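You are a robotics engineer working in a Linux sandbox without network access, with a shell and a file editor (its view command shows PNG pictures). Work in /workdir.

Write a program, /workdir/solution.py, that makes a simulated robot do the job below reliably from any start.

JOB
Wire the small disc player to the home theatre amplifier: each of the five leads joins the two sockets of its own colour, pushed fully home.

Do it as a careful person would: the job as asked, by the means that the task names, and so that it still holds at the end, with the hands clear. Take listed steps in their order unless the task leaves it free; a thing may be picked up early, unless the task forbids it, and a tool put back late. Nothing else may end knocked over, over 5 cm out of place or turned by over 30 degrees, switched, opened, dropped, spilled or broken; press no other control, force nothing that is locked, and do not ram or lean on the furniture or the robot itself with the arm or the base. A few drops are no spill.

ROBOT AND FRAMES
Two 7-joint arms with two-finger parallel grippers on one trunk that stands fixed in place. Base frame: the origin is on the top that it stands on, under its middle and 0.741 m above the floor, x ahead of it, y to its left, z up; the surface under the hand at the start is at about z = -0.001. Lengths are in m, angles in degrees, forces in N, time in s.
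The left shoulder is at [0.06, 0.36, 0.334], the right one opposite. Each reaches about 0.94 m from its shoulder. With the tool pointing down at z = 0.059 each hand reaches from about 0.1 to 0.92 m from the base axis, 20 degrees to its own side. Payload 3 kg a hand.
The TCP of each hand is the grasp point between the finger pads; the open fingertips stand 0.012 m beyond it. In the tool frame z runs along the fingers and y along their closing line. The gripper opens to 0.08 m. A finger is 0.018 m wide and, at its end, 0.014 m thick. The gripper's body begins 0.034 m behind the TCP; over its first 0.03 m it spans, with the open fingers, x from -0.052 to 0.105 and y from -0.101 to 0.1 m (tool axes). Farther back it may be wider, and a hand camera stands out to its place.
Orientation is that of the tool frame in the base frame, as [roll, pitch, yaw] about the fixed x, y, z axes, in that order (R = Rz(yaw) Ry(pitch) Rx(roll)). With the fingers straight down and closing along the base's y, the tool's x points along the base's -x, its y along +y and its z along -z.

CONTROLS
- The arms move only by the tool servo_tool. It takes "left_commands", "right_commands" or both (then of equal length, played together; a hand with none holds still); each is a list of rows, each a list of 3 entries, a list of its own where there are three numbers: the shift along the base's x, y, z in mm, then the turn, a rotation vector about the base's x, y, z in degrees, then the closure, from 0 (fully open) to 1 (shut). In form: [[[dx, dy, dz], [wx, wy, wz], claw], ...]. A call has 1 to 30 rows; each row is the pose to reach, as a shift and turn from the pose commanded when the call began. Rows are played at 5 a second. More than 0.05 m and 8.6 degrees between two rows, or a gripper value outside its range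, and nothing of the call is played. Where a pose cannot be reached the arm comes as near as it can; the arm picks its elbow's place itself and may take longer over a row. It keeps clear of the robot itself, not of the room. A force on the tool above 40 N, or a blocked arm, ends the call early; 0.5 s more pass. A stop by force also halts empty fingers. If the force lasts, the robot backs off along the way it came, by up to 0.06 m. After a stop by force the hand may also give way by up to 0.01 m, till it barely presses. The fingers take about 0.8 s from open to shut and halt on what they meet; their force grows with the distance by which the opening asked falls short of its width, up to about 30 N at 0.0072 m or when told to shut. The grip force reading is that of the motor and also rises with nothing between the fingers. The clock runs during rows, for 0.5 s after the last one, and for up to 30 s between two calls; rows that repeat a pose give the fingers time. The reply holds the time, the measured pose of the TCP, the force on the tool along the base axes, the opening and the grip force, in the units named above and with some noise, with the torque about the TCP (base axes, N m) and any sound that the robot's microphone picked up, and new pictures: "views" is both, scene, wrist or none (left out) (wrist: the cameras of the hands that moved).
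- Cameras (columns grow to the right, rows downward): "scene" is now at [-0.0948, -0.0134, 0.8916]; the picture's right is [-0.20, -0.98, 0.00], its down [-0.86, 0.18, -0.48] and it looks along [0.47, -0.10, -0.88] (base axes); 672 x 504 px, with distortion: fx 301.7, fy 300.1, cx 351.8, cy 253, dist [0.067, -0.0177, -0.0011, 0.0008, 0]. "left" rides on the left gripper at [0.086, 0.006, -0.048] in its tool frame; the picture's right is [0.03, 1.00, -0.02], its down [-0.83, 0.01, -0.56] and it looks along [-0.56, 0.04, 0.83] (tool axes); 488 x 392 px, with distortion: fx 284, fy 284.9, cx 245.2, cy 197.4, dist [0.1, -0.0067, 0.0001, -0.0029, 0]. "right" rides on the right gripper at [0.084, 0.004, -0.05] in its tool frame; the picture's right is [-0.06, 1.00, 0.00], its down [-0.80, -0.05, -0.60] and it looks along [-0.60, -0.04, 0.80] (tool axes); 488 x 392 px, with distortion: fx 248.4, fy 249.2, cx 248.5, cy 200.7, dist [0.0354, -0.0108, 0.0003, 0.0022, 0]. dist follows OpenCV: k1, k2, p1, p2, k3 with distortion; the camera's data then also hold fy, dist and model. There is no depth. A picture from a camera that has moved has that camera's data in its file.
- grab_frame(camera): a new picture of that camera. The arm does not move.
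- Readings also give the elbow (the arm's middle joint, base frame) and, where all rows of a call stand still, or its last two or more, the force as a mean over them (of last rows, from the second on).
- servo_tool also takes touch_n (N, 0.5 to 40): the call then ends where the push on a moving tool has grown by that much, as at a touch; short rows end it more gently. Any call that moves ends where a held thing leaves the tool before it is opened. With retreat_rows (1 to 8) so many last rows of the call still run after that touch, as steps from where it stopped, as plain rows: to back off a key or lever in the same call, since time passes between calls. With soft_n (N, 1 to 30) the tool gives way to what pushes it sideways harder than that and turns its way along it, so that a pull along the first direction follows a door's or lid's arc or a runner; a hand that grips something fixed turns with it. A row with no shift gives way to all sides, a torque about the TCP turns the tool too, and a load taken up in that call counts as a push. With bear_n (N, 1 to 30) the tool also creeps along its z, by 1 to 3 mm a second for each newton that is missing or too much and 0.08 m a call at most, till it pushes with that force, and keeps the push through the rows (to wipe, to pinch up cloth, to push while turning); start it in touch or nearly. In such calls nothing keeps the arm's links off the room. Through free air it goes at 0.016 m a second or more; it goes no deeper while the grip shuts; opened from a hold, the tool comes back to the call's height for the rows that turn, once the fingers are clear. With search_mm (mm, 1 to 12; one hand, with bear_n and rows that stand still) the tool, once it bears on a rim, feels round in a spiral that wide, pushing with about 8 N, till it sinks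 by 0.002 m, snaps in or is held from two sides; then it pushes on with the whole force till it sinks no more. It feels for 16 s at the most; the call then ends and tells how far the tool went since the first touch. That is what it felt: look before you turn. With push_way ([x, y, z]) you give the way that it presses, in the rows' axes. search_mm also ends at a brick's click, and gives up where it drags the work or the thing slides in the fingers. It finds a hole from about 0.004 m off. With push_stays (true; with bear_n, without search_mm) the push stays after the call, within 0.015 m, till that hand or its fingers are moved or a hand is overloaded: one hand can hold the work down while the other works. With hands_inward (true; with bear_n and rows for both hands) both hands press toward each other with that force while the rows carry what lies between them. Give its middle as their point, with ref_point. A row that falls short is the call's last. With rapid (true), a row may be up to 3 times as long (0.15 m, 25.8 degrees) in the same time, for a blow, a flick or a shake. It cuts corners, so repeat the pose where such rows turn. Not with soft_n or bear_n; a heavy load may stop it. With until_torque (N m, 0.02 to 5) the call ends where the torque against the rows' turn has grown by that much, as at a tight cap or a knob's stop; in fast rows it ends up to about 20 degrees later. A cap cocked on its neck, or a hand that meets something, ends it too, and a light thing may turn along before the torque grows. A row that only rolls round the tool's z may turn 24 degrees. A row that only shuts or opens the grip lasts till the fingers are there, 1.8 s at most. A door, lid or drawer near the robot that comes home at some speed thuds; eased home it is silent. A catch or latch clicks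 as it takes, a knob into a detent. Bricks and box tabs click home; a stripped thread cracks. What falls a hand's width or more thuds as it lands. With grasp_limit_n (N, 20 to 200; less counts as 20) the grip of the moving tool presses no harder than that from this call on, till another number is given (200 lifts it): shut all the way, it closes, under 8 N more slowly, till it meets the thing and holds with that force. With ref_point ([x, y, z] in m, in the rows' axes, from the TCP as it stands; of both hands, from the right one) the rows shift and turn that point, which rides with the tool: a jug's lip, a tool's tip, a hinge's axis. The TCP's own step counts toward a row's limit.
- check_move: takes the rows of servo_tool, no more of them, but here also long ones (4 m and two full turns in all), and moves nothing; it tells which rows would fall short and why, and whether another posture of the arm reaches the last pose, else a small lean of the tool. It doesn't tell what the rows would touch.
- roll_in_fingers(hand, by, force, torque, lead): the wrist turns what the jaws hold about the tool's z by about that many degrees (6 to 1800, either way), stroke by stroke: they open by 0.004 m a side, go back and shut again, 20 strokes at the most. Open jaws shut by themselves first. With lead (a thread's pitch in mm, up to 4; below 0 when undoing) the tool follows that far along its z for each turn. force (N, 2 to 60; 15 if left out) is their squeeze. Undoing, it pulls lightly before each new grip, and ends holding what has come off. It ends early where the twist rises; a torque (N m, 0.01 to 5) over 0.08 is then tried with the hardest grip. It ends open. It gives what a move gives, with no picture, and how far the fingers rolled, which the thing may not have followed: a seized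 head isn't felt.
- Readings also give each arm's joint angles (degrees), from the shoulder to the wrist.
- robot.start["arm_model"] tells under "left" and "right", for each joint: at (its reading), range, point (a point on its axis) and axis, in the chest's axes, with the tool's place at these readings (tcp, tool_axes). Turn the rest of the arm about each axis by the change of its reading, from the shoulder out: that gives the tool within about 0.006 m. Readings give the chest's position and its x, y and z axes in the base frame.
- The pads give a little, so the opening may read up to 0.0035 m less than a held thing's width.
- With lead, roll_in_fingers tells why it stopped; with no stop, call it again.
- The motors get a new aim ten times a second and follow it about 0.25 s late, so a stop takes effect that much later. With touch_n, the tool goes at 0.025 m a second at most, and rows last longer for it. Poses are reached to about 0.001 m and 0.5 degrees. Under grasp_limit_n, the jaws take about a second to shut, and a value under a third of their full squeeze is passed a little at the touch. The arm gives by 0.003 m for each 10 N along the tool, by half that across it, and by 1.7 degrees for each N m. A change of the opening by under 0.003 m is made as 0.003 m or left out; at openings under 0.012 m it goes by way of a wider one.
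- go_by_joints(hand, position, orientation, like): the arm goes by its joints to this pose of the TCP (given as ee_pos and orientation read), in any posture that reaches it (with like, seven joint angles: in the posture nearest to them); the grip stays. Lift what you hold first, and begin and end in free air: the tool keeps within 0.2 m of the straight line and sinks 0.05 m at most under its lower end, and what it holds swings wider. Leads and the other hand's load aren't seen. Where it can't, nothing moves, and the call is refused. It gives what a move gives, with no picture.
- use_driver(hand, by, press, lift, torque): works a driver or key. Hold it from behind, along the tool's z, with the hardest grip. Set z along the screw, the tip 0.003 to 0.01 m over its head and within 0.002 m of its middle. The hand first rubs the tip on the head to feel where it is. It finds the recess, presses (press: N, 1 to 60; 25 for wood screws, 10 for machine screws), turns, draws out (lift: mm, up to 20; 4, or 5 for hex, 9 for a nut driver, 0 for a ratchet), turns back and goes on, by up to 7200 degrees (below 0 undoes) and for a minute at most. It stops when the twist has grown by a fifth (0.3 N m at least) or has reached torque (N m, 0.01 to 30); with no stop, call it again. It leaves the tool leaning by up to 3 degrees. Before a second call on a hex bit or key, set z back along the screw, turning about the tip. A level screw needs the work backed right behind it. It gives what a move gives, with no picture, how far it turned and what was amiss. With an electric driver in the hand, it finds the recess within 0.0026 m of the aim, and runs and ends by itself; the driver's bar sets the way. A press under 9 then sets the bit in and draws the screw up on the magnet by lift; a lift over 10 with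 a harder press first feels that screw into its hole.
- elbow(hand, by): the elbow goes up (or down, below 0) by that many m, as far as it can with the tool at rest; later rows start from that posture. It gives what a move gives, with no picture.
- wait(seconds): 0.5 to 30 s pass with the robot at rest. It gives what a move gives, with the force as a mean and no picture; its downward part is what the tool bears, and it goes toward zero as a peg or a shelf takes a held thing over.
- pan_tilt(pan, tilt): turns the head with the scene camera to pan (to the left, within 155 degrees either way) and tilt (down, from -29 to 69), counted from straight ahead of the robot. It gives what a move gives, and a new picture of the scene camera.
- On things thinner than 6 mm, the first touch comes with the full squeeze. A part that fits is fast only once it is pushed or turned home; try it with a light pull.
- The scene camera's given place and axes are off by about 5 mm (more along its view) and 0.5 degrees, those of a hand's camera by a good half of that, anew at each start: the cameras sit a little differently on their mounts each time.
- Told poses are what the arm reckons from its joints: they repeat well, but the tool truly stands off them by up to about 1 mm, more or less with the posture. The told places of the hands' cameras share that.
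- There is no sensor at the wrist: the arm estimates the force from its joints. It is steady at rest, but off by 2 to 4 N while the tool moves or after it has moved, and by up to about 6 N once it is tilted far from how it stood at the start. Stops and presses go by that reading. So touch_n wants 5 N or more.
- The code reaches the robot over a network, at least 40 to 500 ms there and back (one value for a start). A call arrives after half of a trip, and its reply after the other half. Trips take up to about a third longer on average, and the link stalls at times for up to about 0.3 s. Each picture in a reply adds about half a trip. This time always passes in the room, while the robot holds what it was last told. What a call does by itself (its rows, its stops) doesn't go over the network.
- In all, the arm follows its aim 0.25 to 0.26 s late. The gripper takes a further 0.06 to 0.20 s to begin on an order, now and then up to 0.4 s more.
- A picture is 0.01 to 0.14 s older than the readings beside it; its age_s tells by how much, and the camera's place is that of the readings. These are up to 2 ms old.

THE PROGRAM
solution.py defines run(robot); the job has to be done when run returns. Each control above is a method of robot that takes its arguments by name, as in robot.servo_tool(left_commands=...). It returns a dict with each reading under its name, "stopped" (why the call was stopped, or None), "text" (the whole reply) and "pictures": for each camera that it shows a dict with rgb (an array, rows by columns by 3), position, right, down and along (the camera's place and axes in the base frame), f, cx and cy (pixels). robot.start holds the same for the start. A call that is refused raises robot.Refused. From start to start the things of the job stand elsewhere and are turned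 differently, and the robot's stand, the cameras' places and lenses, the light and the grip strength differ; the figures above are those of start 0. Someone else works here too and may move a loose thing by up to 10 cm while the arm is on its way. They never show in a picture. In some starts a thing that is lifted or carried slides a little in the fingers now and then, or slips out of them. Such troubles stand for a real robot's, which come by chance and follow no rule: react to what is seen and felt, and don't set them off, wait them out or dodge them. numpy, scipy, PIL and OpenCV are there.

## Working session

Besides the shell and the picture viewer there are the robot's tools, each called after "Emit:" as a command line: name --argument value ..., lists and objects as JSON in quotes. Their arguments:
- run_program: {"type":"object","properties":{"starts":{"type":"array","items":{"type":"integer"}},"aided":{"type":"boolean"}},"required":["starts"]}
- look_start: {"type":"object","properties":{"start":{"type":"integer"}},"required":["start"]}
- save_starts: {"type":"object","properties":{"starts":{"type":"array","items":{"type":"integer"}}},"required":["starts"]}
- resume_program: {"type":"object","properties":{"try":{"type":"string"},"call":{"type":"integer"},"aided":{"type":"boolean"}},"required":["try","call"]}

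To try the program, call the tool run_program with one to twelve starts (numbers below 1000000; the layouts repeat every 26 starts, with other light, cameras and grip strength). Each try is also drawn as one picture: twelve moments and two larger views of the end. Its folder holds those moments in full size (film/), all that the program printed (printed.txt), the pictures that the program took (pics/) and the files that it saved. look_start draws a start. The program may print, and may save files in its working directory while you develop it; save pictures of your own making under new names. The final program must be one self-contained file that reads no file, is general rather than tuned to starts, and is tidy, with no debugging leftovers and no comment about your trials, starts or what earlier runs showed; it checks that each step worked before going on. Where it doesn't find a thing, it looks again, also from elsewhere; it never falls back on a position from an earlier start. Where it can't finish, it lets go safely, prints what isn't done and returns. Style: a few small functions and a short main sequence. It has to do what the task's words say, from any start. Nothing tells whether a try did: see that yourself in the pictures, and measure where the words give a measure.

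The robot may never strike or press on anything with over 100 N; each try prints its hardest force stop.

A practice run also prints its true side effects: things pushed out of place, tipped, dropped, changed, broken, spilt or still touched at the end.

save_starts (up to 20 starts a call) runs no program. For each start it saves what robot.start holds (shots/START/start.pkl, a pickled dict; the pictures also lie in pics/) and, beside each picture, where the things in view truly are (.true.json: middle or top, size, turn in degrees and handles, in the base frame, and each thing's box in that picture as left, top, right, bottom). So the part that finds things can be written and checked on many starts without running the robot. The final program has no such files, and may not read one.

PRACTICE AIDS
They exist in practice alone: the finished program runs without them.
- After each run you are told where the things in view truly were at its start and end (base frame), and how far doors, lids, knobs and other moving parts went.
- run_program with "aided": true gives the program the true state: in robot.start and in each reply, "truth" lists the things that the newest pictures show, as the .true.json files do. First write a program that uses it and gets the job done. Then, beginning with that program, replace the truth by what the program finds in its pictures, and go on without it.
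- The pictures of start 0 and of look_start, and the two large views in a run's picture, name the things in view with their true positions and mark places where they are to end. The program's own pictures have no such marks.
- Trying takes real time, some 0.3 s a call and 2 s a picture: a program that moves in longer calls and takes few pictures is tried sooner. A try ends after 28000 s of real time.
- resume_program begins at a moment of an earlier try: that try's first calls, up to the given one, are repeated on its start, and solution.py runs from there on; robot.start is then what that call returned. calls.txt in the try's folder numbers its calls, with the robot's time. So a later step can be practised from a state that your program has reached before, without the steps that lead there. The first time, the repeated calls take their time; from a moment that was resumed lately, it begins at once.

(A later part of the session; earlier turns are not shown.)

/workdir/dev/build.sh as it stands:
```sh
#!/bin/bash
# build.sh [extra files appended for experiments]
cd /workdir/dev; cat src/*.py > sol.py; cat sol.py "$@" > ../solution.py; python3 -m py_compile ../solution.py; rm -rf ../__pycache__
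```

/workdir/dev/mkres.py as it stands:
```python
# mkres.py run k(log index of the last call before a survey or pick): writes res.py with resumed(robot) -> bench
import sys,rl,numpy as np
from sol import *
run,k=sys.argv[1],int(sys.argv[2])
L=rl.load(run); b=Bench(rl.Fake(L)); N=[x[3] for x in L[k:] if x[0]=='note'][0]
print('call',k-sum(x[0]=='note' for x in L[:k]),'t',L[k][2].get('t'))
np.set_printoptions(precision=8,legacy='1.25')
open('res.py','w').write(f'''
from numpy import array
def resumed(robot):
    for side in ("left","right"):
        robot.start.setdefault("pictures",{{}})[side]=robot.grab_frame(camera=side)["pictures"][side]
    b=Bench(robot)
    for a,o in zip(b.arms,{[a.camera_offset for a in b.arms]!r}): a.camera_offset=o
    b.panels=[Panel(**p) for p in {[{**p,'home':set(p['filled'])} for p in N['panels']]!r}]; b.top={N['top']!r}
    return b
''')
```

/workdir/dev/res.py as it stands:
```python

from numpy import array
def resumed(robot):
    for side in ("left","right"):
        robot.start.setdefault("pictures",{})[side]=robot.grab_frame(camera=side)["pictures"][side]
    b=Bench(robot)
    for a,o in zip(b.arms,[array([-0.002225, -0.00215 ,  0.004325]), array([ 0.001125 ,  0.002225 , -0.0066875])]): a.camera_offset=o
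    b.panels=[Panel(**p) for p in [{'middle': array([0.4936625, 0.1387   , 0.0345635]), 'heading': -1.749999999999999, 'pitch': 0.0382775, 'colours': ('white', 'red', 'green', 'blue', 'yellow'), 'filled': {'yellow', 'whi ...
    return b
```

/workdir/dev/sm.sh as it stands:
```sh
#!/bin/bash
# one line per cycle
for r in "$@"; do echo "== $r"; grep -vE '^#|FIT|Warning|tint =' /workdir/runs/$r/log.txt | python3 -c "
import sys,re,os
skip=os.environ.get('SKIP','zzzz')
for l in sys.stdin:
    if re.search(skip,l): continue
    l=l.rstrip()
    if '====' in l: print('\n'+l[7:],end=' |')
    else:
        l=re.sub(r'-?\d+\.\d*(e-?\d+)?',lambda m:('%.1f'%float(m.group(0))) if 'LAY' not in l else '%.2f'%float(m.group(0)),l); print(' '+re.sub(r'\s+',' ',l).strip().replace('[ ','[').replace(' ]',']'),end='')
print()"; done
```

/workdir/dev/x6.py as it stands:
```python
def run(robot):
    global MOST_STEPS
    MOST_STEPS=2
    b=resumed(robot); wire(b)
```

```bash
cd /workdir/dev && ./sm.sh 021_start5; grep -E 'insert' ../runs/021_start5/log.txt | head -14 | cut -c1-170; python3 mkres.py 019_start5 505; sed -i 's/MOST_STEPS=2/MOST_STEPS=4/' x6.py; ./build.sh res.py x6.py dbg2.py dbg.py
```

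```text
== 021_start5

white A left at d0.172 s0.069 h-29 q1.42 slack 0.000 cost 0.7 | TOUCH 0.1 GAP 10.5 DIP 9.5 q128 SHORT 5.4 False OUT -0.0 q130
green P left at d0.133 s0.136 h-53 q1.25 slack 0.000 cost 0.8 | TOUCH -0.2 GAP 10.2 DIP -3.0 q68 SHORT 4.0 False OUT 0.8 q70
#22 insert/reach servo l t633.2 p[0.3862, -0.1588, 0.1032] o[179.8, 13.9, -178.7] F[-0.9, 0.0, 1.6] g0.0105  
#23 insert/look servo l t634.0 p[0.386, -0.1586, 0.1034] o[179.8, 13.9, -178.8] F[-0.6, -0.2, 1.8] g0.0105  
#25 insert/seat_in_fingers/look servo l t635.0 p[0.3859, -0.1586, 0.1034] o[179.8, 13.9, -178.8] F[-0.5, -0.2, 1.7] g0.0105  
#27 insert/reach servo l t636.5 p[0.4212, -0.1603, 0.0388] o[-179.6, 23.3, -177.5] F[-0.1, 0.0, 0.8] g0.0105  
#28 insert/reach servo l t637.3 p[0.4264, -0.1599, 0.0386] o[179.8, 23.4, -177.7] F[-2.3, 0.1, 1.5] g0.0105  
#29 insert/reach servo l t638.1 p[0.4304, -0.1586, 0.039] o[179.8, 23.4, -177.7] F[-2.1, -0.5, 2.8] g0.0105  
#30 insert/reach servo l t638.9 p[0.4341, -0.1596, 0.0389] o[-179.8, 23.7, -177.5] F[-2.3, -3.0, 2.8] g0.0105  
#31 insert/push/press servo l t642.2 p[0.4446, -0.1588, 0.0393] o[-179.8, 23.7, -177.5] F[-0.8, 0.3, -0.8] g0.0105  stopped in row 13 (left hand): the force on the tool c
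#32 insert/look servo l t643.0 p[0.4444, -0.1588, 0.0392] o[-179.8, 23.7, -177.5] F[-0.9, 0.4, -0.9] g0.0105  
#34 insert/push/press servo l t646.7 p[0.452, -0.1583, 0.0392] o[-179.9, 23.5, -177.6] F[-15.5, 3.3, 2.0] g0.0105  
#35 insert/push/press servo l t648.5 p[0.4555, -0.1582, 0.0388] o[-179.8, 23.7, -177.5] F[-2.1, -1.1, -1.6] g0.0105 snap stopped in row 6 (left hand): the force on the to
#62 insert/reach servo l t688.0 p[0.4104, 0.1413, 0.1033] o[-179.8, 14.0, 178.0] F[-1.2, -0.2, 2.8] g0.0102  
#63 insert/look servo l t688.8 p[0.4104, 0.141, 0.1035] o[-179.8, 14.0, 177.9] F[-1.1, -0.3, 2.8] g0.0102  
#65 insert/seat_in_fingers/look servo l t689.8 p[0.4104, 0.141, 0.1035] o[-179.8, 14.0, 177.9] F[-1.2, -0.2, 2.8] g0.0102  
call 488 t 808.9
```

Emit:
resume_program --try "019_start5" --call 488

```text
start 5: the program ran to its end; ended at 989 s after 108 calls; force stops 0; side effects: none; picture: runs/022_start5/film.png
truly, at the start (base frame, m): green signal lead middle [0.281, 0.223, -0.005]; green signal plug middle [0.412, 0.181, -0.002], turned 69.0 degrees; green signal plug middle [0.349, 0.109, -0.002], turned 36.0 degrees; white signal lead middle [0.152, -0.001, -0.003]; white signal plug middle [0.275, 0.074, -0.002], turned 116.0 degrees; white signal plug middle [0.261, 0.03, -0.002], turned 124.0 degrees; yellow signal lead middle [0.228, -0.052, -0.004]; yellow signal plug middle [0.375, -0.035, -0.002], turned 59.0 degrees; yellow signal plug middle [0.313, -0.164, -0.002], turned 65.0 degrees; red signal lead middle [0.293, -0.173, -0.004]; red signal plug middle [0.436, -0.171, -0.002], turned 67.0 degrees; red signal plug middle [0.391, -0.202, -0.002], turned 101.0 degrees; blue signal lead middle [0.269, -0.284, -0.004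]; blue signal plug middle [0.412, -0.293, -0.002], turned 117.0 degrees; blue signal plug middle [0.364, -0.302, -0.002], turned 91.0 degrees; small disc player middle [0.572, 0.135, 0.026], turned -91.0 degrees
truly, at the end (base frame, m): green signal lead middle [0.281, 0.224, -0.005]; green signal plug middle [0.412, 0.181, -0.002], turned 65.0 degrees; green signal plug middle [0.35, 0.108, -0.002], turned 39.0 degrees; white signal lead middle [0.404, 0.029, 0.016]; white signal plug middle [0.485, 0.215, 0.033], turned 88.0 degrees; white signal plug middle [0.46, -0.157, 0.033], turned 92.0 degrees; yellow signal lead middle [0.362, -0.066, 0.008]; yellow signal plug middle [0.48, 0.062, 0.033], turned 88.0 degrees; yellow signal plug middle [0.461, -0.196, 0.033], turned 92.0 degrees; red signal lead middle [0.289, -0.143, -0.004]; red signal plug middle [0.422, -0.17, -0.002], turned 64.0 degrees; red signal plug middle [0.393, -0.199, -0.002], turned 79.0 degrees; blue signal lead middle [0.269, -0.284, -0.004]; blue signal plug middle [0.412, -0.293, -0.002], turned 117.0 degrees; blue signal plug middle [0.364, -0.302, -0.002], turned 91.0 degrees; home theatre amplifier middle [0.563, -0.193, 0.04], turned -88.0 degrees
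```

```bash
cd /workdir/dev && ./sm.sh 022_start5; ./build.sh dbg2.py dbg.py
```

```text
== 022_start5

white A right at d0.140 s0.319 h106 q1.21 slack 0.042 cost 2.6 | TOUCH 0.0 GAP 0.0 Looking again: the white lead is not alone in the fingers.
white A right at d0.139 s0.300 h100 q0.00 slack 0.072 cost 3.7 | TOUCH 3.9 GAP 0.0 Looking again: the white lead is not alone in the fingers.
white A right at d0.123 s0.320 h89 q1.42 slack 0.000 cost 0.7 | TOUCH 0.3 GAP 10.5 DIP 17.0 q126 LAY [0.31 0.05 -0.01] -0.07 Looking again: the white plug sits askew in the fingers.
white A right at d0.167 s0.073 h11 q1.45 slack 0.000 cost 0.7 | TOUCH -0.4 GAP 10.5 DIP 13.0 q130 SHORT 5.0 False OUT 0.3 q117
```

Emit:
run_program --starts '[9,11,2,10,13,20]'

```text
start 9: the program ran to its end; ended at 1358 s after 797 calls; force stops 0; side effects: none; picture: runs/023_start9/film.png
truly, at the start (base frame, m): green signal lead middle [0.328, 0.275, 0.001]; green signal plug middle [0.459, 0.258, 0.004], turned 70.0 degrees; green signal plug middle [0.439, 0.204, 0.004], turned 70.0 degrees; white signal lead middle [0.307, 0.09, 0.001]; white signal plug middle [0.423, 0.11, 0.004], turned 86.0 degrees; white signal plug middle [0.442, 0.094, 0.004], turned 113.0 degrees; yellow signal lead middle [0.28, -0.05, 0.002]; yellow signal plug middle [0.389, 0.025, 0.004], turned 112.0 degrees; yellow signal plug middle [0.409, -0.029, 0.004], turned 114.0 degrees; red signal lead middle [0.235, -0.125, 0.003]; red signal plug middle [0.362, -0.146, 0.004], turned 70.0 degrees; red signal plug middle [0.354, -0.182, 0.004], turned 71.0 degrees; blue signal lead middle [0.214, -0.161, 0.002]; blue signal plug middle [0.325, -0.239, 0.004], turned 48.0 degrees; blue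 signal plug middle [0.287, -0.261, 0.004], turned 55.0 degrees; home theatre amplifier middle [0.521, -0.208, 0.046], turned -102.0 degrees
truly, at the end (base frame, m): green signal lead middle [0.401, -0.027, 0.029]; green signal plug middle [0.417, -0.225, 0.038], turned 78.0 degrees; green signal plug middle [0.512, 0.141, 0.038], turned 80.0 degrees; white signal lead middle [0.41, 0.042, 0.022]; white signal plug middle [0.526, 0.214, 0.038], turned 80.0 degrees; white signal plug middle [0.432, -0.152, 0.038], turned 78.0 degrees; yellow signal lead middle [0.363, -0.057, 0.018]; yellow signal plug middle [0.498, 0.067, 0.038], turned 79.0 degrees; yellow signal plug middle [0.425, -0.189, 0.038], turned 78.0 degrees; red signal lead middle [0.414, 0.044, 0.029]; red signal plug middle [0.519, 0.178, 0.038], turned 79.0 degrees; red signal plug middle [0.44, -0.115, 0.038], turned -101.0 degrees; blue signal lead middle [0.39, -0.06, 0.023]; blue signal plug middle [0.505, 0.104, 0.038], turned 80.0 degrees; blue signal plug middle [0.409, -0.262, 0.038], turned 77.0 degrees; home theatre amplifier middle [0.522, -0.209, 0.046], turned -102.0 degrees
All ten plugs are home.

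start 11: the program ran to its end; ended at 1614 s after 778 calls; force stops 0; side effects: none; picture: runs/023_start11/film.png
truly, at the start (base frame, m): green signal lead middle [0.313, 0.317, -0.005]; green signal plug middle [0.424, 0.353, -0.002], turned 75.0 degrees; green signal plug middle [0.451, 0.3, -0.002], turned 74.0 degrees; white signal lead middle [0.24, 0.173, -0.005]; white signal plug middle [0.368, 0.138, -0.002], turned 45.0 degrees; white signal plug middle [0.315, 0.053, -0.002], turned 55.0 degrees; yellow signal lead middle [0.322, -0.023, -0.005]; yellow signal plug middle [0.387, 0.086, -0.002], turned 166.0 degrees; yellow signal plug middle [0.464, -0.006, -0.002], turned 120.0 degrees; red signal lead middle [0.252, -0.099, -0.005]; red signal plug middle [0.379, -0.089, -0.002], turned 83.0 degrees; red signal plug middle [0.374, -0.15, -0.002], turned 62.0 degrees; blue signal lead middle [0.336, -0.254, -0.005]; blue signal plug middle [0.414, -0.175, -0.002], turned 99.0 degrees; blue signal plug middle [0.475, -0.21, -0.002], turned 124.0 degrees; small disc player middle [0.552, 0.186, 0.026], turned -108.0 degrees
truly, at the end (base frame, m): green signal lead middle [0.442, 0.013, 0.029]; green signal plug middle [0.49, 0.204, 0.032], turned 92.0 degrees; green signal plug middle [0.491, -0.165, 0.032], turned 95.0 degrees; white signal lead middle [0.418, 0.09, 0.009]; white signal plug middle [0.487, 0.279, 0.032], turned 91.0 degrees; white signal plug middle [0.483, -0.091, 0.032], turned 96.0 degrees; yellow signal lead middle [0.386, 0.02, 0.013]; yellow signal plug middle [0.492, 0.129, 0.032], turned 92.0 degrees; yellow signal plug middle [0.487, -0.128, 0.032], turned 95.0 degrees; red signal lead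 middle [0.405, 0.093, 0.019]; red signal plug middle [0.479, -0.053, 0.032], turned 96.0 degrees; red signal plug middle [0.489, 0.242, 0.032], turned 92.0 degrees; blue signal lead middle [0.425, -0.018, 0.022]; blue signal plug middle [0.495, -0.202, 0.032], turned 95.0 degrees; blue signal plug middle [0.491, 0.167, 0.033], turned 94.0 degrees; home theatre amplifier middle [0.587, -0.117, 0.04], turned -84.0 degrees
All ten plugs are home.

start 2: the program ran to its end; ended at 1070 s after 652 calls; force stops 0; side effects: none; picture: runs/023_start2/film.png
truly, at the start (base frame, m): green signal lead middle [0.125, -0.047, -0.001]; green signal plug middle [0.158, 0.114, 0.002], turned 147.0 degrees; green signal plug middle [0.242, -0.028, 0.002], turned 178.0 degrees; white signal lead middle [0.233, -0.229, 0.0]; white signal plug middle [0.272, -0.102, 0.002], turned 153.0 degrees; white signal plug middle [0.316, -0.13, 0.002], turned 149.0 degrees; yellow signal lead middle [0.268, -0.166, -0.001]; yellow signal plug middle [0.381, -0.098, 0.002], turned 106.0 degrees; yellow signal plug middle [0.4, -0.153, 0.002], turned 109.0 degrees; red signal lead middle [0.363, -0.353, -0.001]; red signal plug middle [0.394, -0.236, 0.002], turned 163.0 degrees; red signal plug middle [0.425, -0.231, 0.002], turned 161.0 degrees; blue signal lead middle [0.402, -0.427, -0.001]; blue signal plug middle [0.474, -0.324, 0.002], turned 127.0 degrees; blue signal plug middle [0.499, -0.337, 0.002], turned 145.0 degrees; home theatre amplifier middle [0.611, -0.167, 0.044], turned -59.0 degrees
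truly, at the end (base frame, m): green signal lead middle [0.391, -0.133, 0.023]; green signal plug middle [0.544, -0.249, 0.036], turned 120.0 degrees; green signal plug middle [0.369, 0.058, 0.036], turned 121.0 degrees; white signal lead middle [0.351, -0.069, 0.026]; white signal plug middle [0.506, -0.183, 0.036], turned -60.0 degrees; white signal plug middle [0.33, 0.123, 0.036], turned -59.0 degrees; yellow signal lead middle [0.369, -0.167, 0.009]; yellow signal plug middle [0.406, -0.008, 0.036], turned 121.0 degrees; yellow signal plug middle [0.525, -0.216, 0.036], turned 120.0 degrees; red signal lead middle [0.327, -0.066, 0.023]; red signal plug middle [0.35, 0.091, 0.036], turned -58.0 degrees; red signal plug middle [0.487, -0.151, 0.036], turned 120.0 degrees; blue signal lead middle [0.408, -0.167, 0.021]; blue signal plug middle [0.563, -0.282, 0.036], turned 119.0 degrees; blue signal plug middle [0.388, 0.025, 0.036], turned 121.0 degrees; home theatre amplifier middle [0.612, -0.166, 0.044], turned -60.0 degrees
All ten plugs are home.

start 10: the program ran to its end; ended at 899 s after 627 calls; force stops 1, the hardest at 40 N; side effects: none; picture: runs/023_start10/film.png
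truly, at the start (base frame, m): green signal lead middle [0.235, 0.15, -0.008]; green signal plug middle [0.326, 0.28, -0.004], turned 147.0 degrees; green signal plug middle [0.348, 0.15, -0.004], turned 147.0 degrees; white signal lead middle [0.231, 0.046, -0.008]; white signal plug middle [0.358, 0.084, -0.004], turned 94.0 degrees; white signal plug middle [0.362, 0.026, -0.004], turned 94.0 degrees; yellow signal lead middle [0.299, -0.001, -0.006]; yellow signal plug middle [0.425, 0.027, -0.004], turned 114.0 degrees; yellow signal plug middle [0.428, -0.006, -0.004], turned 92.0 degrees; red signal lead middle [0.3, -0.152, -0.005]; red signal plug middle [0.392, -0.077, -0.004], turned 131.0 degrees; red signal plug middle [0.44, -0.122, -0.004], turned 111.0 degrees; blue signal lead middle [0.289, -0.196, -0.008]; blue signal plug middle [0.407, -0.239, -0.004], turned 67.0 degrees; blue signal plug middle [0.406, -0.254, -0.004], turned 71.0 degrees; home theatre amplifier middle [0.581, -0.13, 0.038], turned -89.0 degrees
truly, at the end (base frame, m): green signal lead middle [0.415, -0.004, 0.026]; green signal plug middle [0.482, -0.171, 0.03], turned 91.0 degrees; green signal plug middle [0.486, 0.165, 0.03], turned 91.0 degrees; white signal lead middle [0.393, 0.071, 0.008]; white signal plug middle [0.485, 0.241, 0.03], turned 91.0 degrees; white signal plug middle [0.48, -0.095, 0.03], turned 91.0 degrees; yellow signal lead middle [0.391, -0.021, 0.007]; yellow signal plug middle [0.481, -0.133, 0.03], turned 91.0 degrees; yellow signal plug middle [0.487, 0.089, 0.03], turned 91.0 degrees; red signal lead middle [0.4, 0.078, 0.012]; red signal plug middle [0.478, -0.057, 0.03], turned 91.0 degrees; red signal plug middle [0.485, 0.203, 0.03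], turned 92.0 degrees; blue signal lead middle [0.402, -0.042, 0.02]; blue signal plug middle [0.483, -0.209, 0.03], turned 91.0 degrees; blue signal plug middle [0.486, 0.128, 0.03], turned 89.0 degrees; home theatre amplifier middle [0.582, -0.13, 0.038], turned -88.0 degrees
All ten plugs are home.

start 13: the program ran to its end; ended at 2083 s after 1376 calls; force stops 0; side effects: none; picture: runs/023_start13/film.png
truly, at the start (base frame, m): green signal lead middle [0.214, 0.159, -0.004]; green signal plug middle [0.302, 0.26, -0.001], turned 139.0 degrees; green signal plug middle [0.333, 0.191, -0.001], turned 154.0 degrees; white signal lead middle [0.266, 0.097, -0.004]; white signal plug middle [0.374, 0.158, -0.001], turned 106.0 degrees; white signal plug middle [0.409, 0.084, -0.001], turned 85.0 degrees; yellow signal lead middle [0.3, -0.046, -0.004]; yellow signal plug middle [0.384, 0.001, 0.0], turned 83.0 degrees; yellow signal plug middle [0.425, 0.025, -0.001], turned 140.0 degrees; red signal lead middle [0.337, -0.146, -0.003]; red signal plug middle [0.461, -0.066, -0.001], turned 114.0 degrees; red signal plug middle [0.458, -0.152, -0.001], turned 113.0 degrees; blue signal lead middle [0.322, -0.229, -0.003]; blue signal plug middle [0.456, -0.216, -0.001], turned 133.0 degrees; blue signal plug middle [0.418, -0.223, 0.0], turned 119.0 degrees; small disc player middle [0.535, 0.174, 0.028], turned -78.0 degrees
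truly, at the end (base frame, m): green signal lead middle [0.312, 0.046, 0.015]; green signal plug middle [0.436, 0.169, 0.034], turned 98.0 degrees; green signal plug middle [0.289, -0.107, -0.001], turned 50.0 degrees; white signal lead middle [0.352, 0.118, 0.016]; white signal plug middle [0.425, 0.246, 0.034], turned 98.0 degrees; white signal plug middle [0.392, -0.039, 0.005], turned -176.0 degrees; yellow signal lead middle [0.35, -0.026, -0.004]; yellow signal plug middle [0.434, 0.022, 0.0], turned 79.0 degrees; yellow signal plug middle [0.454, 0.053, -0.001], turned 171.0 degrees; red signal lead middle [0.36, 0.056, 0.018]; red signal plug middle [0.43, 0.208, 0.034], turned -82.0 degrees; red signal plug middle [0.448, -0.006, 0.038], turned 84.0 degrees; blue signal lead middle [0.387, -0.089, 0.003]; blue signal plug middle [0.408, -0.204, -0.001], turned 19.0 degrees; blue signal plug middle [0.448, -0.208, -0.001], turned 35.0 degrees; home theatre amplifier middle [0.543, -0.092, 0.045], turned -95.0 degrees
Not done: the green, blue, yellow, white lead.

start 20: the program ran to its end; ended at 1767 s after 1135 calls; force stops 0; side effects: none; picture: runs/023_start20/film.png
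truly, at the start (base frame, m): green signal lead middle [0.246, 0.204, -0.005]; green signal plug middle [0.373, 0.239, -0.002], turned 93.0 degrees; green signal plug middle [0.376, 0.181, -0.002], turned 93.0 degrees; white signal lead middle [0.189, 0.069, -0.005]; white signal plug middle [0.297, 0.102, -0.002], turned 89.0 degrees; white signal plug middle [0.327, 0.096, -0.002], turned 107.0 degrees; yellow signal lead middle [0.268, 0.008, -0.005]; yellow signal plug middle [0.403, -0.013, -0.002], turned 70.0 degrees; yellow signal plug middle [0.381, -0.028, -0.002], turned 84.0 degrees; red signal lead middle [0.27, -0.226, -0.005]; red signal plug middle [0.34, -0.118, -0.002], turned 130.0 degrees; red signal plug middle [0.362, -0.143, -0.002], turned 170.0 degrees; blue signal lead middle [0.383, -0.358, -0.005]; blue signal plug middle [0.4, -0.26, -0.002], turned 151.0 degrees; blue signal plug middle [0.483, -0.241, -0.002], turned 157.0 degrees; small disc player middle [0.53, 0.172, 0.025], turned -81.0 degrees
truly, at the end (base frame, m): green signal lead middle [0.448, -0.06, 0.034]; green signal plug middle [0.436, 0.129, 0.032], turned 102.0 degrees; green signal plug middle [0.487, -0.168, 0.032], turned 98.0 degrees; white signal lead middle [0.363, 0.033, 0.04]; white signal plug middle [0.473, -0.096, 0.032], turned -79.0 degrees; white signal plug middle [0.422, 0.202, 0.032], turned 101.0 degrees; yellow signal lead middle [0.369, -0.046, 0.011]; yellow signal plug middle [0.482, -0.132, 0.031], turned 99.0 degrees; yellow signal plug middle [0.449, 0.056, 0.031], turned 101.0 degrees; red signal lead middle [0.358, 0.02, 0.02]; red signal plug middle [0.47, -0.058, 0.032], turned 99.0 degrees; red signal plug middle [0.429, 0.166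, 0.032], turned 101.0 degrees; blue signal lead middle [0.386, -0.07, 0.02]; blue signal plug middle [0.493, -0.205, 0.032], turned 99.0 degrees; blue signal plug middle [0.443, 0.092, 0.032], turned 101.0 degrees; home theatre amplifier middle [0.58, -0.116, 0.039], turned -81.0 degrees
Not done: the blue lead.
```

```bash
cd /workdir/dev; cat > sm.sh <<'E'
#!/bin/bash
# one line per cycle
for r in "$@"; do echo "== $r"; grep -vE '^#|FIT|Warning|tint =' /workdir/runs/$r/log.txt | python3 -c "
import sys,re,os
skip=os.environ.get('SKIP','zzzz'); n=0
for l in sys.stdin:
    if re.search(skip,l): continue
    l=l.rstrip()
    if '====' in l:
        m=re.match(r'\s*==== (\w+) (\w) (\w)\w+ at d(\S+) s(\S+) h(\S+) q(\S+) slack (\S+) cost (\S+)',l)
        if m: c,p,a,d,s,h,q,sl,co=m.groups(); l='%d %s %s %s d%.0f s%.0f h%s q%.1f%s c%s'%(n,c[:3],p,a,float(d)*100,float(s)*100,h,float(q),' TUG%.0f'%(float(sl)*100) if float(sl) else '',co); n+=1
        print('\n'+l.strip(),end=' |')
    else:
        l=re.sub(r'-?\d+\.\d*(e-?\d+)?',lambda m:('%.1f'%float(m.group(0))) if 'LAY' not in l else '%.2f'%float(m.group(0)),l)
        if 'LAY' in l: l='LAY'
        for a,b in (('TOUCH ','T'),('GAP ','G'),('DIP ','D'),('SHORT ','S'),(' False',''),(' True','+'),('OUT ','O'),('Looking again:','!!')): l=l.replace(a,b)
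        print(' '+re.sub(r'\s+',' ',l).strip(),end='')
print()"; done
E
./sm.sh 023_start9 023_start11 023_start2 023_start10
```

```text
== 023_start9

0 yel P r d9 s2 h39 q1.2 c0.7 | T1.1 G9.9 D-2.0 q146 S6.4 O5.5 q140 BOOT 35.0+ 5.3 O5.2 q134 BOOT 35.0+ 5.3 O4.5 q131 BOOT 35.0++ 5.3 O0.5 q141
1 yel A r d4 s-2 h41 q1.2 TUG6 c2.9 | T-0.3 G2.1 LAY
2 yel A l d4 s-13 h-1 q1.2 TUG11 c3.7 | T-0.4 G1.6 LAY
3 yel A l d11 s-4 h17 q1.2 c0.7 | T-0.2 G9.9 D0.0 q113 S5.0 O-0.3 q122
4 whi P l d8 s12 h7 q1.3 c0.6 | T3.3 !! something lies beside the white lead.
5 gre P l d8 s22 h-7 q1.3 c0.7 | T-0.2 G9.9 D-0.5 q76 S6.8 O3.2 q85 BOOT 35.0++ 5.3 O-0.0 q86
6 gre A l d8 s27 h2 q1.4 c0.7 | T0.2 G9.9 D-1.5 q69 S12.0 D-1.0 q71 S10.6 D-1.5 q66 S11.9 D-1.0 q68 S2.0 O-0.3 q66
7 red A l d2 s-9 h-69 q1.1 TUG8 c2.7 | T0.0 G1.8 LAY
8 red P r d20 s27 h67 q1.3 c0.7 | T0.0 G9.9 D-2.0 q109 S4.2 O-0.5 q108
9 red A l d9 s-13 h-90 q1.2 TUG14 c9.1 | T6.0 G0.0 !! the red lead is not alone in the fingers.
10 red A l d9 s-13 h-94 q1.2 TUG11 c4.0 | T0.0 G2.1 LAY
11 red A r d20 s16 h83 q1.3 c0.6 | T0.1 G9.9 D0.0 q110 S0.5 O-1.0 q102
12 whi P r d8 s12 h28 q1.1 TUG14 c4.1 | T0.0 G1.6 LAY
13 whi P r d11 s14 h13 q1.3 TUG5 c4.0 | T-0.2 G2.8 LAY
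14 blu A l d15 s-25 h-85 q1.2 TUG4 c2.9 | T3.1 G1.8 LAY
15 blu A l d21 s-18 h-83 q1.2 c0.6 | T-0.5 G9.9 D-2.0 q74 S11.8 D-1.5 q70 S5.6 O-1.0 q79
16 blu P l d9 s-20 h-85 q0.0 TUG14 c3.3 | T0.2 G1.4 LAY
17 blu P l d21 s-18 h-167 q1.2 c0.4 | T-0.1 G9.9 D3.0 q81 S8.6 D3.0 q88 S7.0 O0.3 q84 BOOT 22.0++ 4.8 O-0.8 q87
18 whi P r d20 s18 h52 q1.3 TUG4 c4.0 | T0.7 G2.8 LAY
19 whi P r d15 s12 h22 q1.3 TUG10 c5.2 | T0.7 G2.1 LAY
20 whi P l d13 s14 h37 q1.3 c0.7 | T0.3 G9.7 D-2.5 q131 S1.4 O-0.8 q138
21 whi A r d22 s27 h170 q1.4 c0.7 | T0.0 G9.9 D-3.5 q147 S1.3 O-0.3 q140
==== inspect | O-0.5 q88 O-0.3 q81 O-0.3 q103 O-0.5 q142 O-0.0 q126 O0.3 q71 O-0.3 q71 O-0.3 q93 O-0.5 q130 O0.3 q123 All ten plugs are home.
== 023_start11

0 whi A l d17 s-1 h-31 q1.2 c0.8 | T-1.3 G9.8 D-2.0 q116 S4.5 O-0.0 q118
1 whi P r d13 s7 h60 q0.0 TUG7 c2.7 | T0.6 G2.1 LAY
2 whi P r d21 s5 h71 q1.4 c0.9 | T0.7 G9.8 D-2.0 q111 S2.4 O0.5 q105
3 red A r d9 s-14 h0 q1.1 c0.6 | T-0.3 G9.8 D-3.5 q85 S4.9 O0.8 q76
4 red P l d7 s-22 h-15 q1.1 TUG4 c2.7 | T-0.2 G2.4 LAY
5 red P r d12 s-20 h-32 q1.2 c0.8 | T-0.5 G10.1 D-6.0 q85 LAY !! the red plug sits askew in the fingers.
6 red P r d13 s15 h51 q1.2 TUG4 c3.4 | T0.9 G2.4 LAY
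7 red P r d18 s14 h99 q1.2 c0.8 | T0.6 G10.1 D-1.0 q91 S0.6 O-0.5 q75
8 yel P r d10 s3 h85 q0.9 TUG4 c3.5 | T3.3 G2.1 LAY
9 yel P r d19 s14 h86 q1.2 c0.8 | T0.0 G9.8 D-2.5 q112 S-1.7 O4.0 q98 BOOT 22.0 5.3 O4.2 q100 BOOT 22.0 5.9 O4.0 q99 BOOT 35.0+ 5.6 O3.5 q96 BOOT 29.0++ 5.6 O0.8 q97
10 yel A l d9 s-1 h-20 q0.0 TUG12 c3.4 | T-0.4 G2.4 LAY
11 yel A l d21 s-9 h-67 q1.4 c0.7 | T-0.2 G10.1 D-1.0 q100 S8.7 D-1.5 q102 S4.8 O-0.3 q105
12 blu A l d10 s-21 h7 q1.1 c0.7 | T0.0 G9.8 D-1.5 q61 S11.0 D-0.5 q63 S5.6 ONone q10 !! the blue plug is not in its socket.
13 gre P l d6 s32 h-19 q1.2 c0.9 | T-0.1 G10.1 D-1.0 q65 S2.6 O-0.3 q62
14 gre A r d3 s26 h20 q1.2 TUG9 c3.0 | T0.4 G2.4 LAY
15 gre A r d16 s27 h82 q1.2 c0.6 | T0.7 G9.8 D-3.5 q67 S0.5 O1.2 q57
16 blu A l d4 s-22 h12 q1.0 TUG5 c3.5 | T-0.6 G2.4 LAY
17 blu A l d15 s-22 h-4 q1.1 c0.7 | T-0.8 G9.8 D1.0 q54 S4.5 O0.3 q73
18 blu P l d7 s-25 h-3 q0.0 TUG7 c3.1 | T0.2 G0.0 !! the blue lead is not alone in the fingers.
19 blu P r d5 s-25 h38 q0.9 TUG6 c3.7 | T3.9 G0.0 !! the blue lead is not alone in the fingers.
20 blu P l d5 s-25 h39 q0.9 TUG13 c4.7 | T0.0 G2.1 LAY
21 blu P r d20 s-17 h89 q1.1 c1.0 | T0.3 G10.1 D3.5 q74 S-10.4 O-0.5 q57
==== inspect | O-0.8 q58 O0.3 q59 O0.3 q79 O0.8 q114 O0.5 q102 O-0.0 q57 O-0.0 q55 O1.0 q74 O0.3 q103 O0.5 q91 All ten plugs are home.
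== 023_start2

0 yel P r d7 s2 h-12 q1.4 c0.7 | T0.8 G9.9 D-3.0 q145 S4.3 O2.0 q127 BOOT 22.0+ 5.2 O2.0 q127
1 yel A r d9 s-4 h-3 q1.3 c0.8 | T-0.4 G9.9 D-1.5 q123 S3.1 O-0.0 q127
2 gre P r d16 s15 h55 q1.2 c0.8 | T0.1 G9.9 D-0.5 q76 S3.9 O1.0 q78
3 gre A l d16 s32 h42 q1.2 TUG24 c4.1 | T0.4 G1.3 LAY
4 gre A r d14 s33 h69 q1.1 TUG4 c3.1 | T0.1 G1.8 LAY
5 gre A r d13 s23 h20 q1.2 c0.6 | T0.2 G9.9 D-3.5 q72 S-1.6 O-0.0 q76
6 blu A r d11 s-22 h6 q1.1 c0.7 | T0.0 G9.9 D-2.0 q89 S1.1 O0.3 q83
7 blu P r d10 s-25 h35 q1.1 TUG4 c2.7 | T3.5 G0.0 !! the blue lead is not alone in the fingers.
8 blu P r d7 s-26 h22 q1.2 c0.5 | T-0.2 G9.9 D-1.0 q88 S5.5 O0.5 q79
9 whi A l d15 s2 h53 q1.5 TUG10 c4.0 | T3.5 G0.0 !! the white lead is not alone in the fingers.
10 whi A l d15 s2 h49 q1.5 TUG12 c4.3 | T0.4 G1.8 LAY
11 whi P r d17 s17 h35 q1.2 c0.9 | T-0.2 G9.9 D-1.5 q131 S4.3 O0.5 q131
12 whi A l d18 s-2 h-39 q0.0 TUG9 c3.1 | T0.4 G1.0 LAY
13 whi A l d18 s8 h-23 q1.2 c0.8 | T0.4 G9.9 D-0.5 q100 S0.3 O-0.5 q118
14 red A r d11 s-12 h40 q1.0 TUG4 c3.2 | T0.0 G1.0 LAY
15 red A r d13 s-24 h7 q1.3 c0.7 | T0.0 G9.9 D1.0 q87 S8.8 D2.0 q89 S-2.7 O-1.0 q94
16 red P l d10 s-14 h-42 q0.0 TUG18 c4.1 | T0.0 G1.8 LAY
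17 red P l d12 s-5 h-47 q1.0 TUG12 c4.8 | T3.3 G0.0 !! the red lead is not alone in the fingers.
18 red P l d12 s-5 h-46 q1.1 TUG4 c4.0 | T3.8 G1.8 LAY
19 red P l d20 s-13 h-60 q1.4 c0.8 | T0.2 G9.9 D6.5 q99 S1.2 O-0.5 q90
==== inspect | O0.3 q87 O0.5 q77 O-0.5 q103 O-0.0 q142 O1.7 q131 O-0.0 q85 O0.3 q73 O-0.0 q102 O-0.0 q129 O0.3 q122 All ten plugs are home.
== 023_start10

0 yel P r d6 s-2 h3 q1.2 c0.6 | T0.5 G10.1 D-4.0 q127 S0.8 O5.0 q117 BOOT 29.0+ 5.6 O0.3 q115
1 yel A r d6 s1 h19 q1.2 c0.5 | T-0.1 G10.3 D-1.0 q131 S4.4 O0.5 q128
2 whi A l d13 s1 h-3 q1.3 c0.6 | T-0.3 G10.1 D-3.5 q126 S0.4 O0.3 q120
3 whi P r d13 s7 h35 q1.3 c0.6 | T0.4 G10.1 D-4.0 q132 S-2.6 O0.3 q139
4 gre P r d15 s13 h56 q1.2 c0.6 | T-0.1 G10.1 D-2.5 q76 S3.9 O0.3 q83
5 gre A r d16 s27 h54 q1.4 c0.6 | T0.1 G10.1 D-2.5 q85 S4.3 O0.5 q79
6 red A r d10 s-10 h40 q1.3 TUG4 c2.9 | T0.0 G2.0 LAY
7 red A r d25 s-0 h99 q1.3 c0.7 | T-0.2 G10.1 D-2.5 q108 S3.3 O0.5 q90
8 red P l d6 s-14 h13 q0.8 TUG4 c2.8 | T-0.1 G2.3 LAY
9 red P l d20 s-15 h-71 q0.0 TUG7 c3.2 | T-0.1 G2.0 LAY
10 red P l d21 s-10 h-70 q1.3 c0.7 | T0.0 G10.3 D4.5 q94 S1.7 O-0.8 q89
11 blu A l d9 s-26 h-25 q1.0 TUG7 c2.9 | T-0.1 G1.6 LAY
12 blu A l d15 s-17 h11 q1.1 c0.8 | T-0.1 G10.1 D1.5 q59 S9.5 D1.5 q55 S3.5 O-0.0 q70
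13 blu P l d9 s-28 h-7 q1.1 c0.7 | T-0.1 G10.1 D1.0 q61 S9.4 D1.0 q57 S8.2 D1.0 q58 S14.8 D1.0 q60 S8.2 D0.0 q61 S14.3 D1.0 q61 S13.6 LAY !! the blue plug does not find its socket.
14 blu P r d19 s8 h65 q1.1 c0.6 | T0.4 G10.1 D-3.0 q83 S-0.1 O0.8 q71
==== inspect | O1.0 q74 O-0.0 q68 O0.3 q95 O0.3 q135 O0.5 q120 O0.3 q75 O0.3 q78 O0.3 q94 O0.5 q131 O0.5 q126 All ten plugs are home.
```

```bash
cd /workdir/dev && ./sm.sh 023_start13 023_start20 | cut -c1-260
```

```text
== 023_start13

0 red A r d5 s-16 h11 q1.3 c0.6 | T0.9 G10.2 D-3.0 q121 S-0.2 O0.8 q99
1 red P r d3 s-7 h-9 q1.2 TUG11 c3.5 | T0.1 G2.2 LAY
2 red P r d12 s1 h-18 q1.1 c5.7 | !! the red plug is not where it was seen.
3 red P l d12 s1 h-17 q1.1 TUG4 c9.5 | T4.0 G0.0 !! the red lead is not alone in the fingers.
4 red P l d12 s1 h-15 q1.1 TUG13 c5.6 | T0.1 G2.2 LAY
5 red P r d20 s-0 h101 q1.2 c0.7 | !! the right hand did not get where it was sent.
6 red P r d20 s-0 h101 q1.2 c5.7 | !! the right hand did not get where it was sent.
7 red P r d20 s-0 h103 q1.2 c10.7 | !! the right hand did not get where it was sent.
8 red P r d20 s-0 h102 q1.2 TUG4 c12.2 | !! the right hand did not get where it was sent.
9 red P l d20 s-0 h102 q1.3 TUG15 c9.2 | T3.0 G2.2 !! the fingers took another cable than the red one.
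10 red P l d20 s-0 h101 q1.3 TUG22 c8.1 | T3.1 G1.6 LAY
11 red P r d21 s-4 h131 q1.2 c5.7 | !! the red plug is not where it was seen.
12 red P l d21 s-4 h131 q1.2 TUG22 c9.4 | !! the left hand did not get where it was sent.
13 red P l d21 s-4 h132 q1.2 TUG20 c10.0 | !! the left hand did not get where it was sent.
14 red P r d21 s-4 h132 q1.2 c10.7 | !! the right hand did not get where it was sent.
15 red P r d21 s-4 h132 q1.2 TUG12 c11.4 | !! the right hand did not get where it was sent.
16 whi P r d4 s13 h12 q1.6 c0.6 | T-0.1 G10.2 D-2.5 q134 S3.6 O0.8 q128
17 whi A r d2 s5 h-23 q1.5 TUG5 c2.9 | T-0.1 G2.2 LAY
18 whi A l d16 s2 h-76 q1.6 c0.9 | T0.2 G10.2 D1.0 q110 S19.5 D1.0 q118 S12.0 D1.0 q118 S22.3 D1.0 q122 S18.9 D1.0 q123 S21.9 D1.5 q121 S7.9 LAY !! the white plug does not find its socket.
19 whi A r d18 s4 h-24 q1.6 c0.9 | T-0.4 G10.2 D-2.0 q137 S8.3 D-2.0 q142 S0.4 ONone q32 !! the white plug is not in its socket.
20 whi A l d12 s-2 h-51 q0.0 TUG17 c5.5 | T0.4 G0.0 !! the white lead is not alone in the fingers.
21 whi A l d12 s-2 h-51 q0.0 TUG20 c6.4 | T0.5 G2.6 LAY
22 red P r d16 s-9 h168 q1.3 c5.6 | T0.2 G10.2 D0.0 q95 S4.2 O1.0 q94
23 whi A r d20 s22 h151 q1.6 TUG6 c5.1 | T-0.4 G2.6 !! the fingers took another cable than the white one.
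24 whi A r d19 s23 h148 q1.6 c5.6 | T3.0 !! something lies beside the white lead.
25 whi A r d16 s22 h125 q0.0 TUG14 c6.6 | T0.0 G2.6 LAY
26 whi A l d13 s-14 h-94 q1.6 c5.6 | T3.4 !! something lies beside the white lead.
27 whi A l d12 s-12 h-73 q0.0 TUG15 c8.9 | T0.1 G2.2 LAY
28 whi A r d9 s11 h-34 q1.6 c5.9 | T-0.4 G10.2 D-1.0 q144 S9.1 LAY !! a row of sockets does not show where it should.
29 whi A l d19 s-0 h-40 q1.6 c0.9 | T0.6 G10.2 D-2.5 q129 S21.9 D-3.0 q125 S21.3 D-2.0 q124 S13.6 D-2.5 q123 S17.7 D-2.0 q127 S17.3 D-2.5 q126 S4.6 ONone q34 !! the white plug is not in its socket.
30 whi A l d16 s-3 h-90 q0.0 TUG24 c10.6 | T-0.1 G2.6 LAY
31 whi A l d12 s1 h-69 q0.0 TUG27 c11.6 | T3.6 G2.6 LAY
32 whi A l d6 s-8 h-96 q1.1 TUG12 c11.0 | T3.3 G1.9 LAY
33 whi A r d2 s7 h-22 q1.4 TUG10 c10.9 | T-0.3 G2.2 LAY
34 whi A r d20 s12 h-16 q1.6 c0.9 | T-0.2 G10.2 D-1.5 q137 S11.1 D-2.0 q139 S10.5 D-2.5 q148 S16.1 D-2.0 q141 S10.3 D-2.5 q140 S11.4 D-1.5 q144 S9.3 LAY !! the white plug does not find its socket.
35 whi A r d18 s8 h-1 q1.6 c0.7 | T0.0 G10.2 D-3.0 q140 S10.7 D-3.0 q140 S10.2 D-2.5 q137 S10.9 D-3.5 q136 S10.4 D-3.0 q140 S9.8 D-2.5 q143 S4.5 ONone q35 !! the white plug is not in its socket.
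36 gre P r d14 s22 h20 q1.3 c0.6 | T-0.3 G10.2 D-1.5 q86 S4.0 O1.2 q75
37 gre A r d8 s13 h48 q0.0 TUG13 c3.6 | T0.2 G1.9 LAY
38 gre A r d16 s-6 h129 q1.2 TUG4 c3.3 | T3.6 G0.0 !! the green lead is not alone in the fingers.
39 gre A l d13 s-11 h-68 q1.2 TUG4 c4.2 | T0.3 G2.2 LAY
40 gre A l d18 s-14 h-85 q1.4 TUG12 c5.4 | T3.6 G2.6 LAY
41 gre A l d15 s-14 h-14 q1.4 c5.6 | T3.2 !! something lies beside the green lead.
42 gre A l d15 s-14 h-13 q1.3 c10.6 | T3.1 !! something lies beside the green lead.
43 gre A l d15 s-14 h-14 q1.3 TUG4 c11.3 | T3.6 G2.2 !! the fingers took another cable than the green one.
44 gre A l d17 s-15 h-41 q1.4 c5.6 | T3.5 !! something lies beside the green lead. Not done: the green, blue, yellow, white lead.
== 023_start20

0 red A r d14 s-11 h29 q1.2 c0.9 | T-0.3 G10.0 D0.0 q106 S1.9 O0.8 q98
1 red P r d10 s-15 h26 q1.2 c0.8 | T-0.3 G10.0 D-2.0 q116 S0.0 O0.5 q98
2 yel P l d6 s-2 h-30 q1.1 TUG4 c3.2 | T0.6 G2.4 LAY
3 yel A l d22 s-7 h-113 q1.2 c0.7 | T0.4 G10.0 D1.0 q123 S2.4 O-0.3 q119
4 yel P l d6 s-9 h3 q1.1 TUG8 c3.0 | T0.0 G2.2 LAY
5 yel P l d18 s-24 h-80 q1.2 c0.6 | T0.1 G10.0 D-2.5 q117 S-1.3 O1.0 q106
6 gre P r d5 s24 h-7 q1.2 c0.7 | T-0.4 G10.0 D-1.5 q83 S2.1 O-0.5 q80
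7 gre A r d5 s18 h33 q1.2 TUG8 c3.4 | T2.9 G0.0 !! the green lead is not alone in the fingers.
8 gre A r d5 s18 h40 q0.9 TUG18 c4.7 | T-0.3 G2.2 LAY
9 gre A r d23 s14 h-97 q0.0 TUG27 c5.6 | T-0.2 G2.4 LAY
10 gre A r d13 s29 h63 q0.9 c0.7 | T-0.3 G2.4 !! the green lead is not alone in the fingers.
11 gre A r d13 s29 h60 q0.8 TUG4 c4.3 | T-0.3 G1.9 LAY
12 gre A r d17 s14 h80 q1.2 c5.7 | T-0.3 G10.0 D6.5 q68 S6.7 O2.3 q76 BOOT 22.0++ 5.4 O-1.0 q69
13 blu A r d13 s-23 h45 q1.1 c0.9 | T0.2 G10.0 D-2.0 q75 S0.6 O-0.0 q83
14 blu P r d4 s-23 h24 q1.1 TUG6 c3.1 | T3.3 G0.0 !! the blue lead is not alone in the fingers.
15 blu P l d4 s-23 h23 q1.1 TUG8 c3.8 | T0.5 G1.9 LAY
16 blu P l d21 s-27 h-57 q1.3 c0.7 | T0.6 G9.7 D0.0 q69 S0.9 O3.2 q72 BOOT 22.0++ 5.4 O-0.5 q68
17 whi P r d11 s12 h-7 q1.4 TUG4 c2.8 | T-0.8 G2.4 LAY
18 whi P r d18 s9 h-16 q1.4 c0.7 | T-0.7 G10.0 D-2.5 q145 S5.2 O4.8 q139 BOOT 22.0 5.4 O4.0 q140 BOOT 22.0++ 5.4 O-1.0 q136
19 whi A r d10 s12 h-82 q1.4 TUG6 c3.6 | T3.2 G0.0 !! the white lead is not alone in the fingers.
20 whi A r d10 s11 h-81 q1.4 TUG8 c4.4 | T3.2 G0.0 !! the white lead is not alone in the fingers.
21 whi A r d10 s11 h-81 q1.4 TUG17 c5.6 | T3.3 G0.0 !! the white lead is not alone in the fingers.
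22 whi A r d10 s12 h-82 q1.3 TUG10 c6.1 | T3.2 G0.0 !! the white lead is not alone in the fingers.
23 whi A r d10 s11 h-77 q1.3 TUG15 c6.9 | T3.0 G0.0 !! the white lead is not alone in the fingers.
24 whi A r d10 s11 h-83 q1.3 TUG26 c7.3 | T3.3 G0.0 !! the white lead is not alone in the fingers.
25 whi A r d10 s11 h-82 q1.3 TUG6 c11.7 | T3.2 G0.0 !! the white lead is not alone in the fingers.
26 whi A r d10 s11 h-83 q1.4 TUG9 c12.5 | T3.3 G0.0 !! the white lead is not alone in the fingers.
27 whi A r d10 s12 h-65 q0.0 TUG28 c13.5 | T0.1 G2.7 LAY
28 whi A l d13 s8 h-104 q1.4 TUG4 c8.0 | T3.7 G2.4 LAY
29 whi A l d21 s-7 h-98 q1.4 c0.7 | T0.5 G10.0 D-2.0 q134 S3.4 O3.8 q121 BOOT 35.0+ 5.4 O3.5 q121 BOOT 35.0+ 5.7 O2.3 q128
==== inspect | O-0.3 q73 O0.3 q79 O-0.0 q108 O-0.0 q147 O0.3 q63 ONone q9 ONone q24 ONone q28 ONone q28 ONone q24 ONone q37 !! the blue plug is not in its socket. !! no loose plug can be seen or reached. !! no loose plug can be seen or reached. !! no loose plu
```

```bash
cd /workdir/runs; ls 023_start2 023_start2/film; ls 023_start2/pics | tail -3; for r in 023*; do echo $r $(grep -c ' snap ' $r/log.txt) $(grep -oE 'g0\.[0-9]+ [a-z]+' $r/log.txt | cut -d' ' -f2 | sort | uniq -c | tr '\n' ' '); done; awk '/====/{n++} n==1' 023_start2/log.txt | grep -E 'push|SHORT|OUT|FIT' | cut -c1-175; grep -E 'force|stopped' 023_start10/log.txt | grep -v 'the force on the tool c' | cut -c1-300; du -sh /workdir/runs; df -h /workdir | tail -1
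```

```text
023_start2:
calls.txt
film
film.png
log.pkl
log.txt
pics
printed.txt
solution.py

023_start2/film:
00_0s.png
01_37s.png
02_72s.png
03_120s.png
04_174s.png
05_251s.png
06_353s.png
07_487s.png
08_634s.png
09_788s.png
10_926s.png
11_1070s.png
701_right.png
708_right.json
708_right.png
023_start10 10 10 snap
023_start11 10 10 snap
023_start13 4 4 snap 1 thud
023_start2 10 10 snap
023_start20 9 9 snap
023_start9 10 10 snap 1 thud
   FIT [0.3564 0.0493 0.0361] 28.01 0.03789 [1.59 1.36 1.04 0.97 1.02] 0.024 True
#43 insert/push/press servo r t60.0 p[0.3739, -0.0269, 0.0447] o[-179.8, 14.0, -151.9] F[-0.6, 0.0, -0.5] g0.0099  stopped in row 19 (right hand): the force on the tool change
   FIT [0.3567 0.0496 0.0361] 29.61 0.03789 [0.   0.   1.01 0.52 0.14] 0.016 True
   SHORT 4.328772702998086 False
#46 insert/push/press servo r t64.5 p[0.3825, -0.0232, 0.0448] o[-179.9, 13.8, -152.0] F[-11.1, -11.1, 2.2] g0.0099  
#47 insert/push/press servo r t66.2 p[0.3861, -0.0211, 0.0444] o[-179.9, 13.8, -151.9] F[1.2, -3.1, -1.5] g0.0099  stopped in row 5 (right hand): the force on the tool changed
#51 push_home/face_panel/reach servo r t71.0 p[0.3225, -0.0129, 0.1224] o[179.8, 0.2, -150.5] F[-1.2, -1.3, -0.4] g0.0798  
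#52 push_home/face_panel/look servo r t71.8 p[0.3233, -0.0125, 0.1225] o[179.8, 0.1, -150.5] F[-1.3, -1.0, -0.6] g0.0798  
   FIT [0.3641 0.0524 0.0362] 30.25 0.03789 [1.2  1.13 1.06 1.15 1.12] 0.024 True
   OUT 2.0 q127
#54 push_home/push_from_behind/reach servo r t73.7 p[0.365, -0.0348, 0.0773] o[-180.0, 15.9, -149.8] F[0.2, -1.8, -0.4] g0.0177  
#55 push_home/push_from_behind/reach servo r t75.8 p[0.366, -0.0348, 0.0389] o[-180.0, 15.9, -149.8] F[0.4, -0.8, -1.2] g0.0177  
#56 push_home/push_from_behind servo r t76.8 p[0.3659, -0.0349, 0.0389] o[-180.0, 15.9, -149.8] F[0.3, -1.1, -1.1] g0.0052  
#57 push_home/push_from_behind/push/press servo r t81.8 p[0.3793, -0.0272, 0.0385] o[-179.8, 15.9, -149.6] F[-16.0, -13.6, 1.6] g0.0052 snap 
#58 push_home/push_from_behind/let_go servo r t83.3 p[0.3794, -0.0273, 0.0386] o[-179.8, 15.9, -149.5] F[-1.7, -1.7, -0.1] g0.0133  
#59 push_home/push_from_behind/let_go servo r t84.9 p[0.3744, -0.0301, 0.1225] o[-179.8, 15.9, -149.5] F[-1.1, 0.6, -0.3] g0.0133  
#60 push_home/push_from_behind/let_go servo r t86.3 p[0.3747, -0.0297, 0.1224] o[179.9, 16.2, -149.6] F[-1.3, -0.1, 0.1] g0.0796  
#61 push_home/face_panel/reach servo r t87.5 p[0.3312, -0.0103, 0.1223] o[-179.6, 0.2, -149.8] F[2.2, -1.5, 0.3] g0.0796  
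#62 push_home/face_panel/look servo r t88.3 p[0.3311, -0.0103, 0.1223] o[-179.6, 0.2, -149.8] F[1.8, -1.9, 0.2] g0.0796  
   FIT [0.3746 0.0572 0.0364] 32.77 0.03789 [1.12 1.   1.06 1.17 1.12] 0.024 True
   OUT 2.0 q127
   FIT [0.3751 0.0559 0.0361] 32.43 0.03789 [1.18 0.84 0.66 0.7  0.82] 0.012 True
   FIT [ 0.5328 -0.2146  0.0375] 30.83 0.03779 [0.89 1.23 1.18 0.74 0.84] 0.012 True
#264 pick_up/press servo r t365.3 p[0.3559, -0.1035, 0.0029] o[180.0, 0.0, -163.2] F[-0.3, -1.5, 1.6] g0.0122  stopped in row 17 (right hand): the force on the tool passed its limit at 40 N (the readings are from after the stop); the commanded pose is now the m
790M	/workdir/runs
/dev/vda        252G  2.3G   79G   3% /
```

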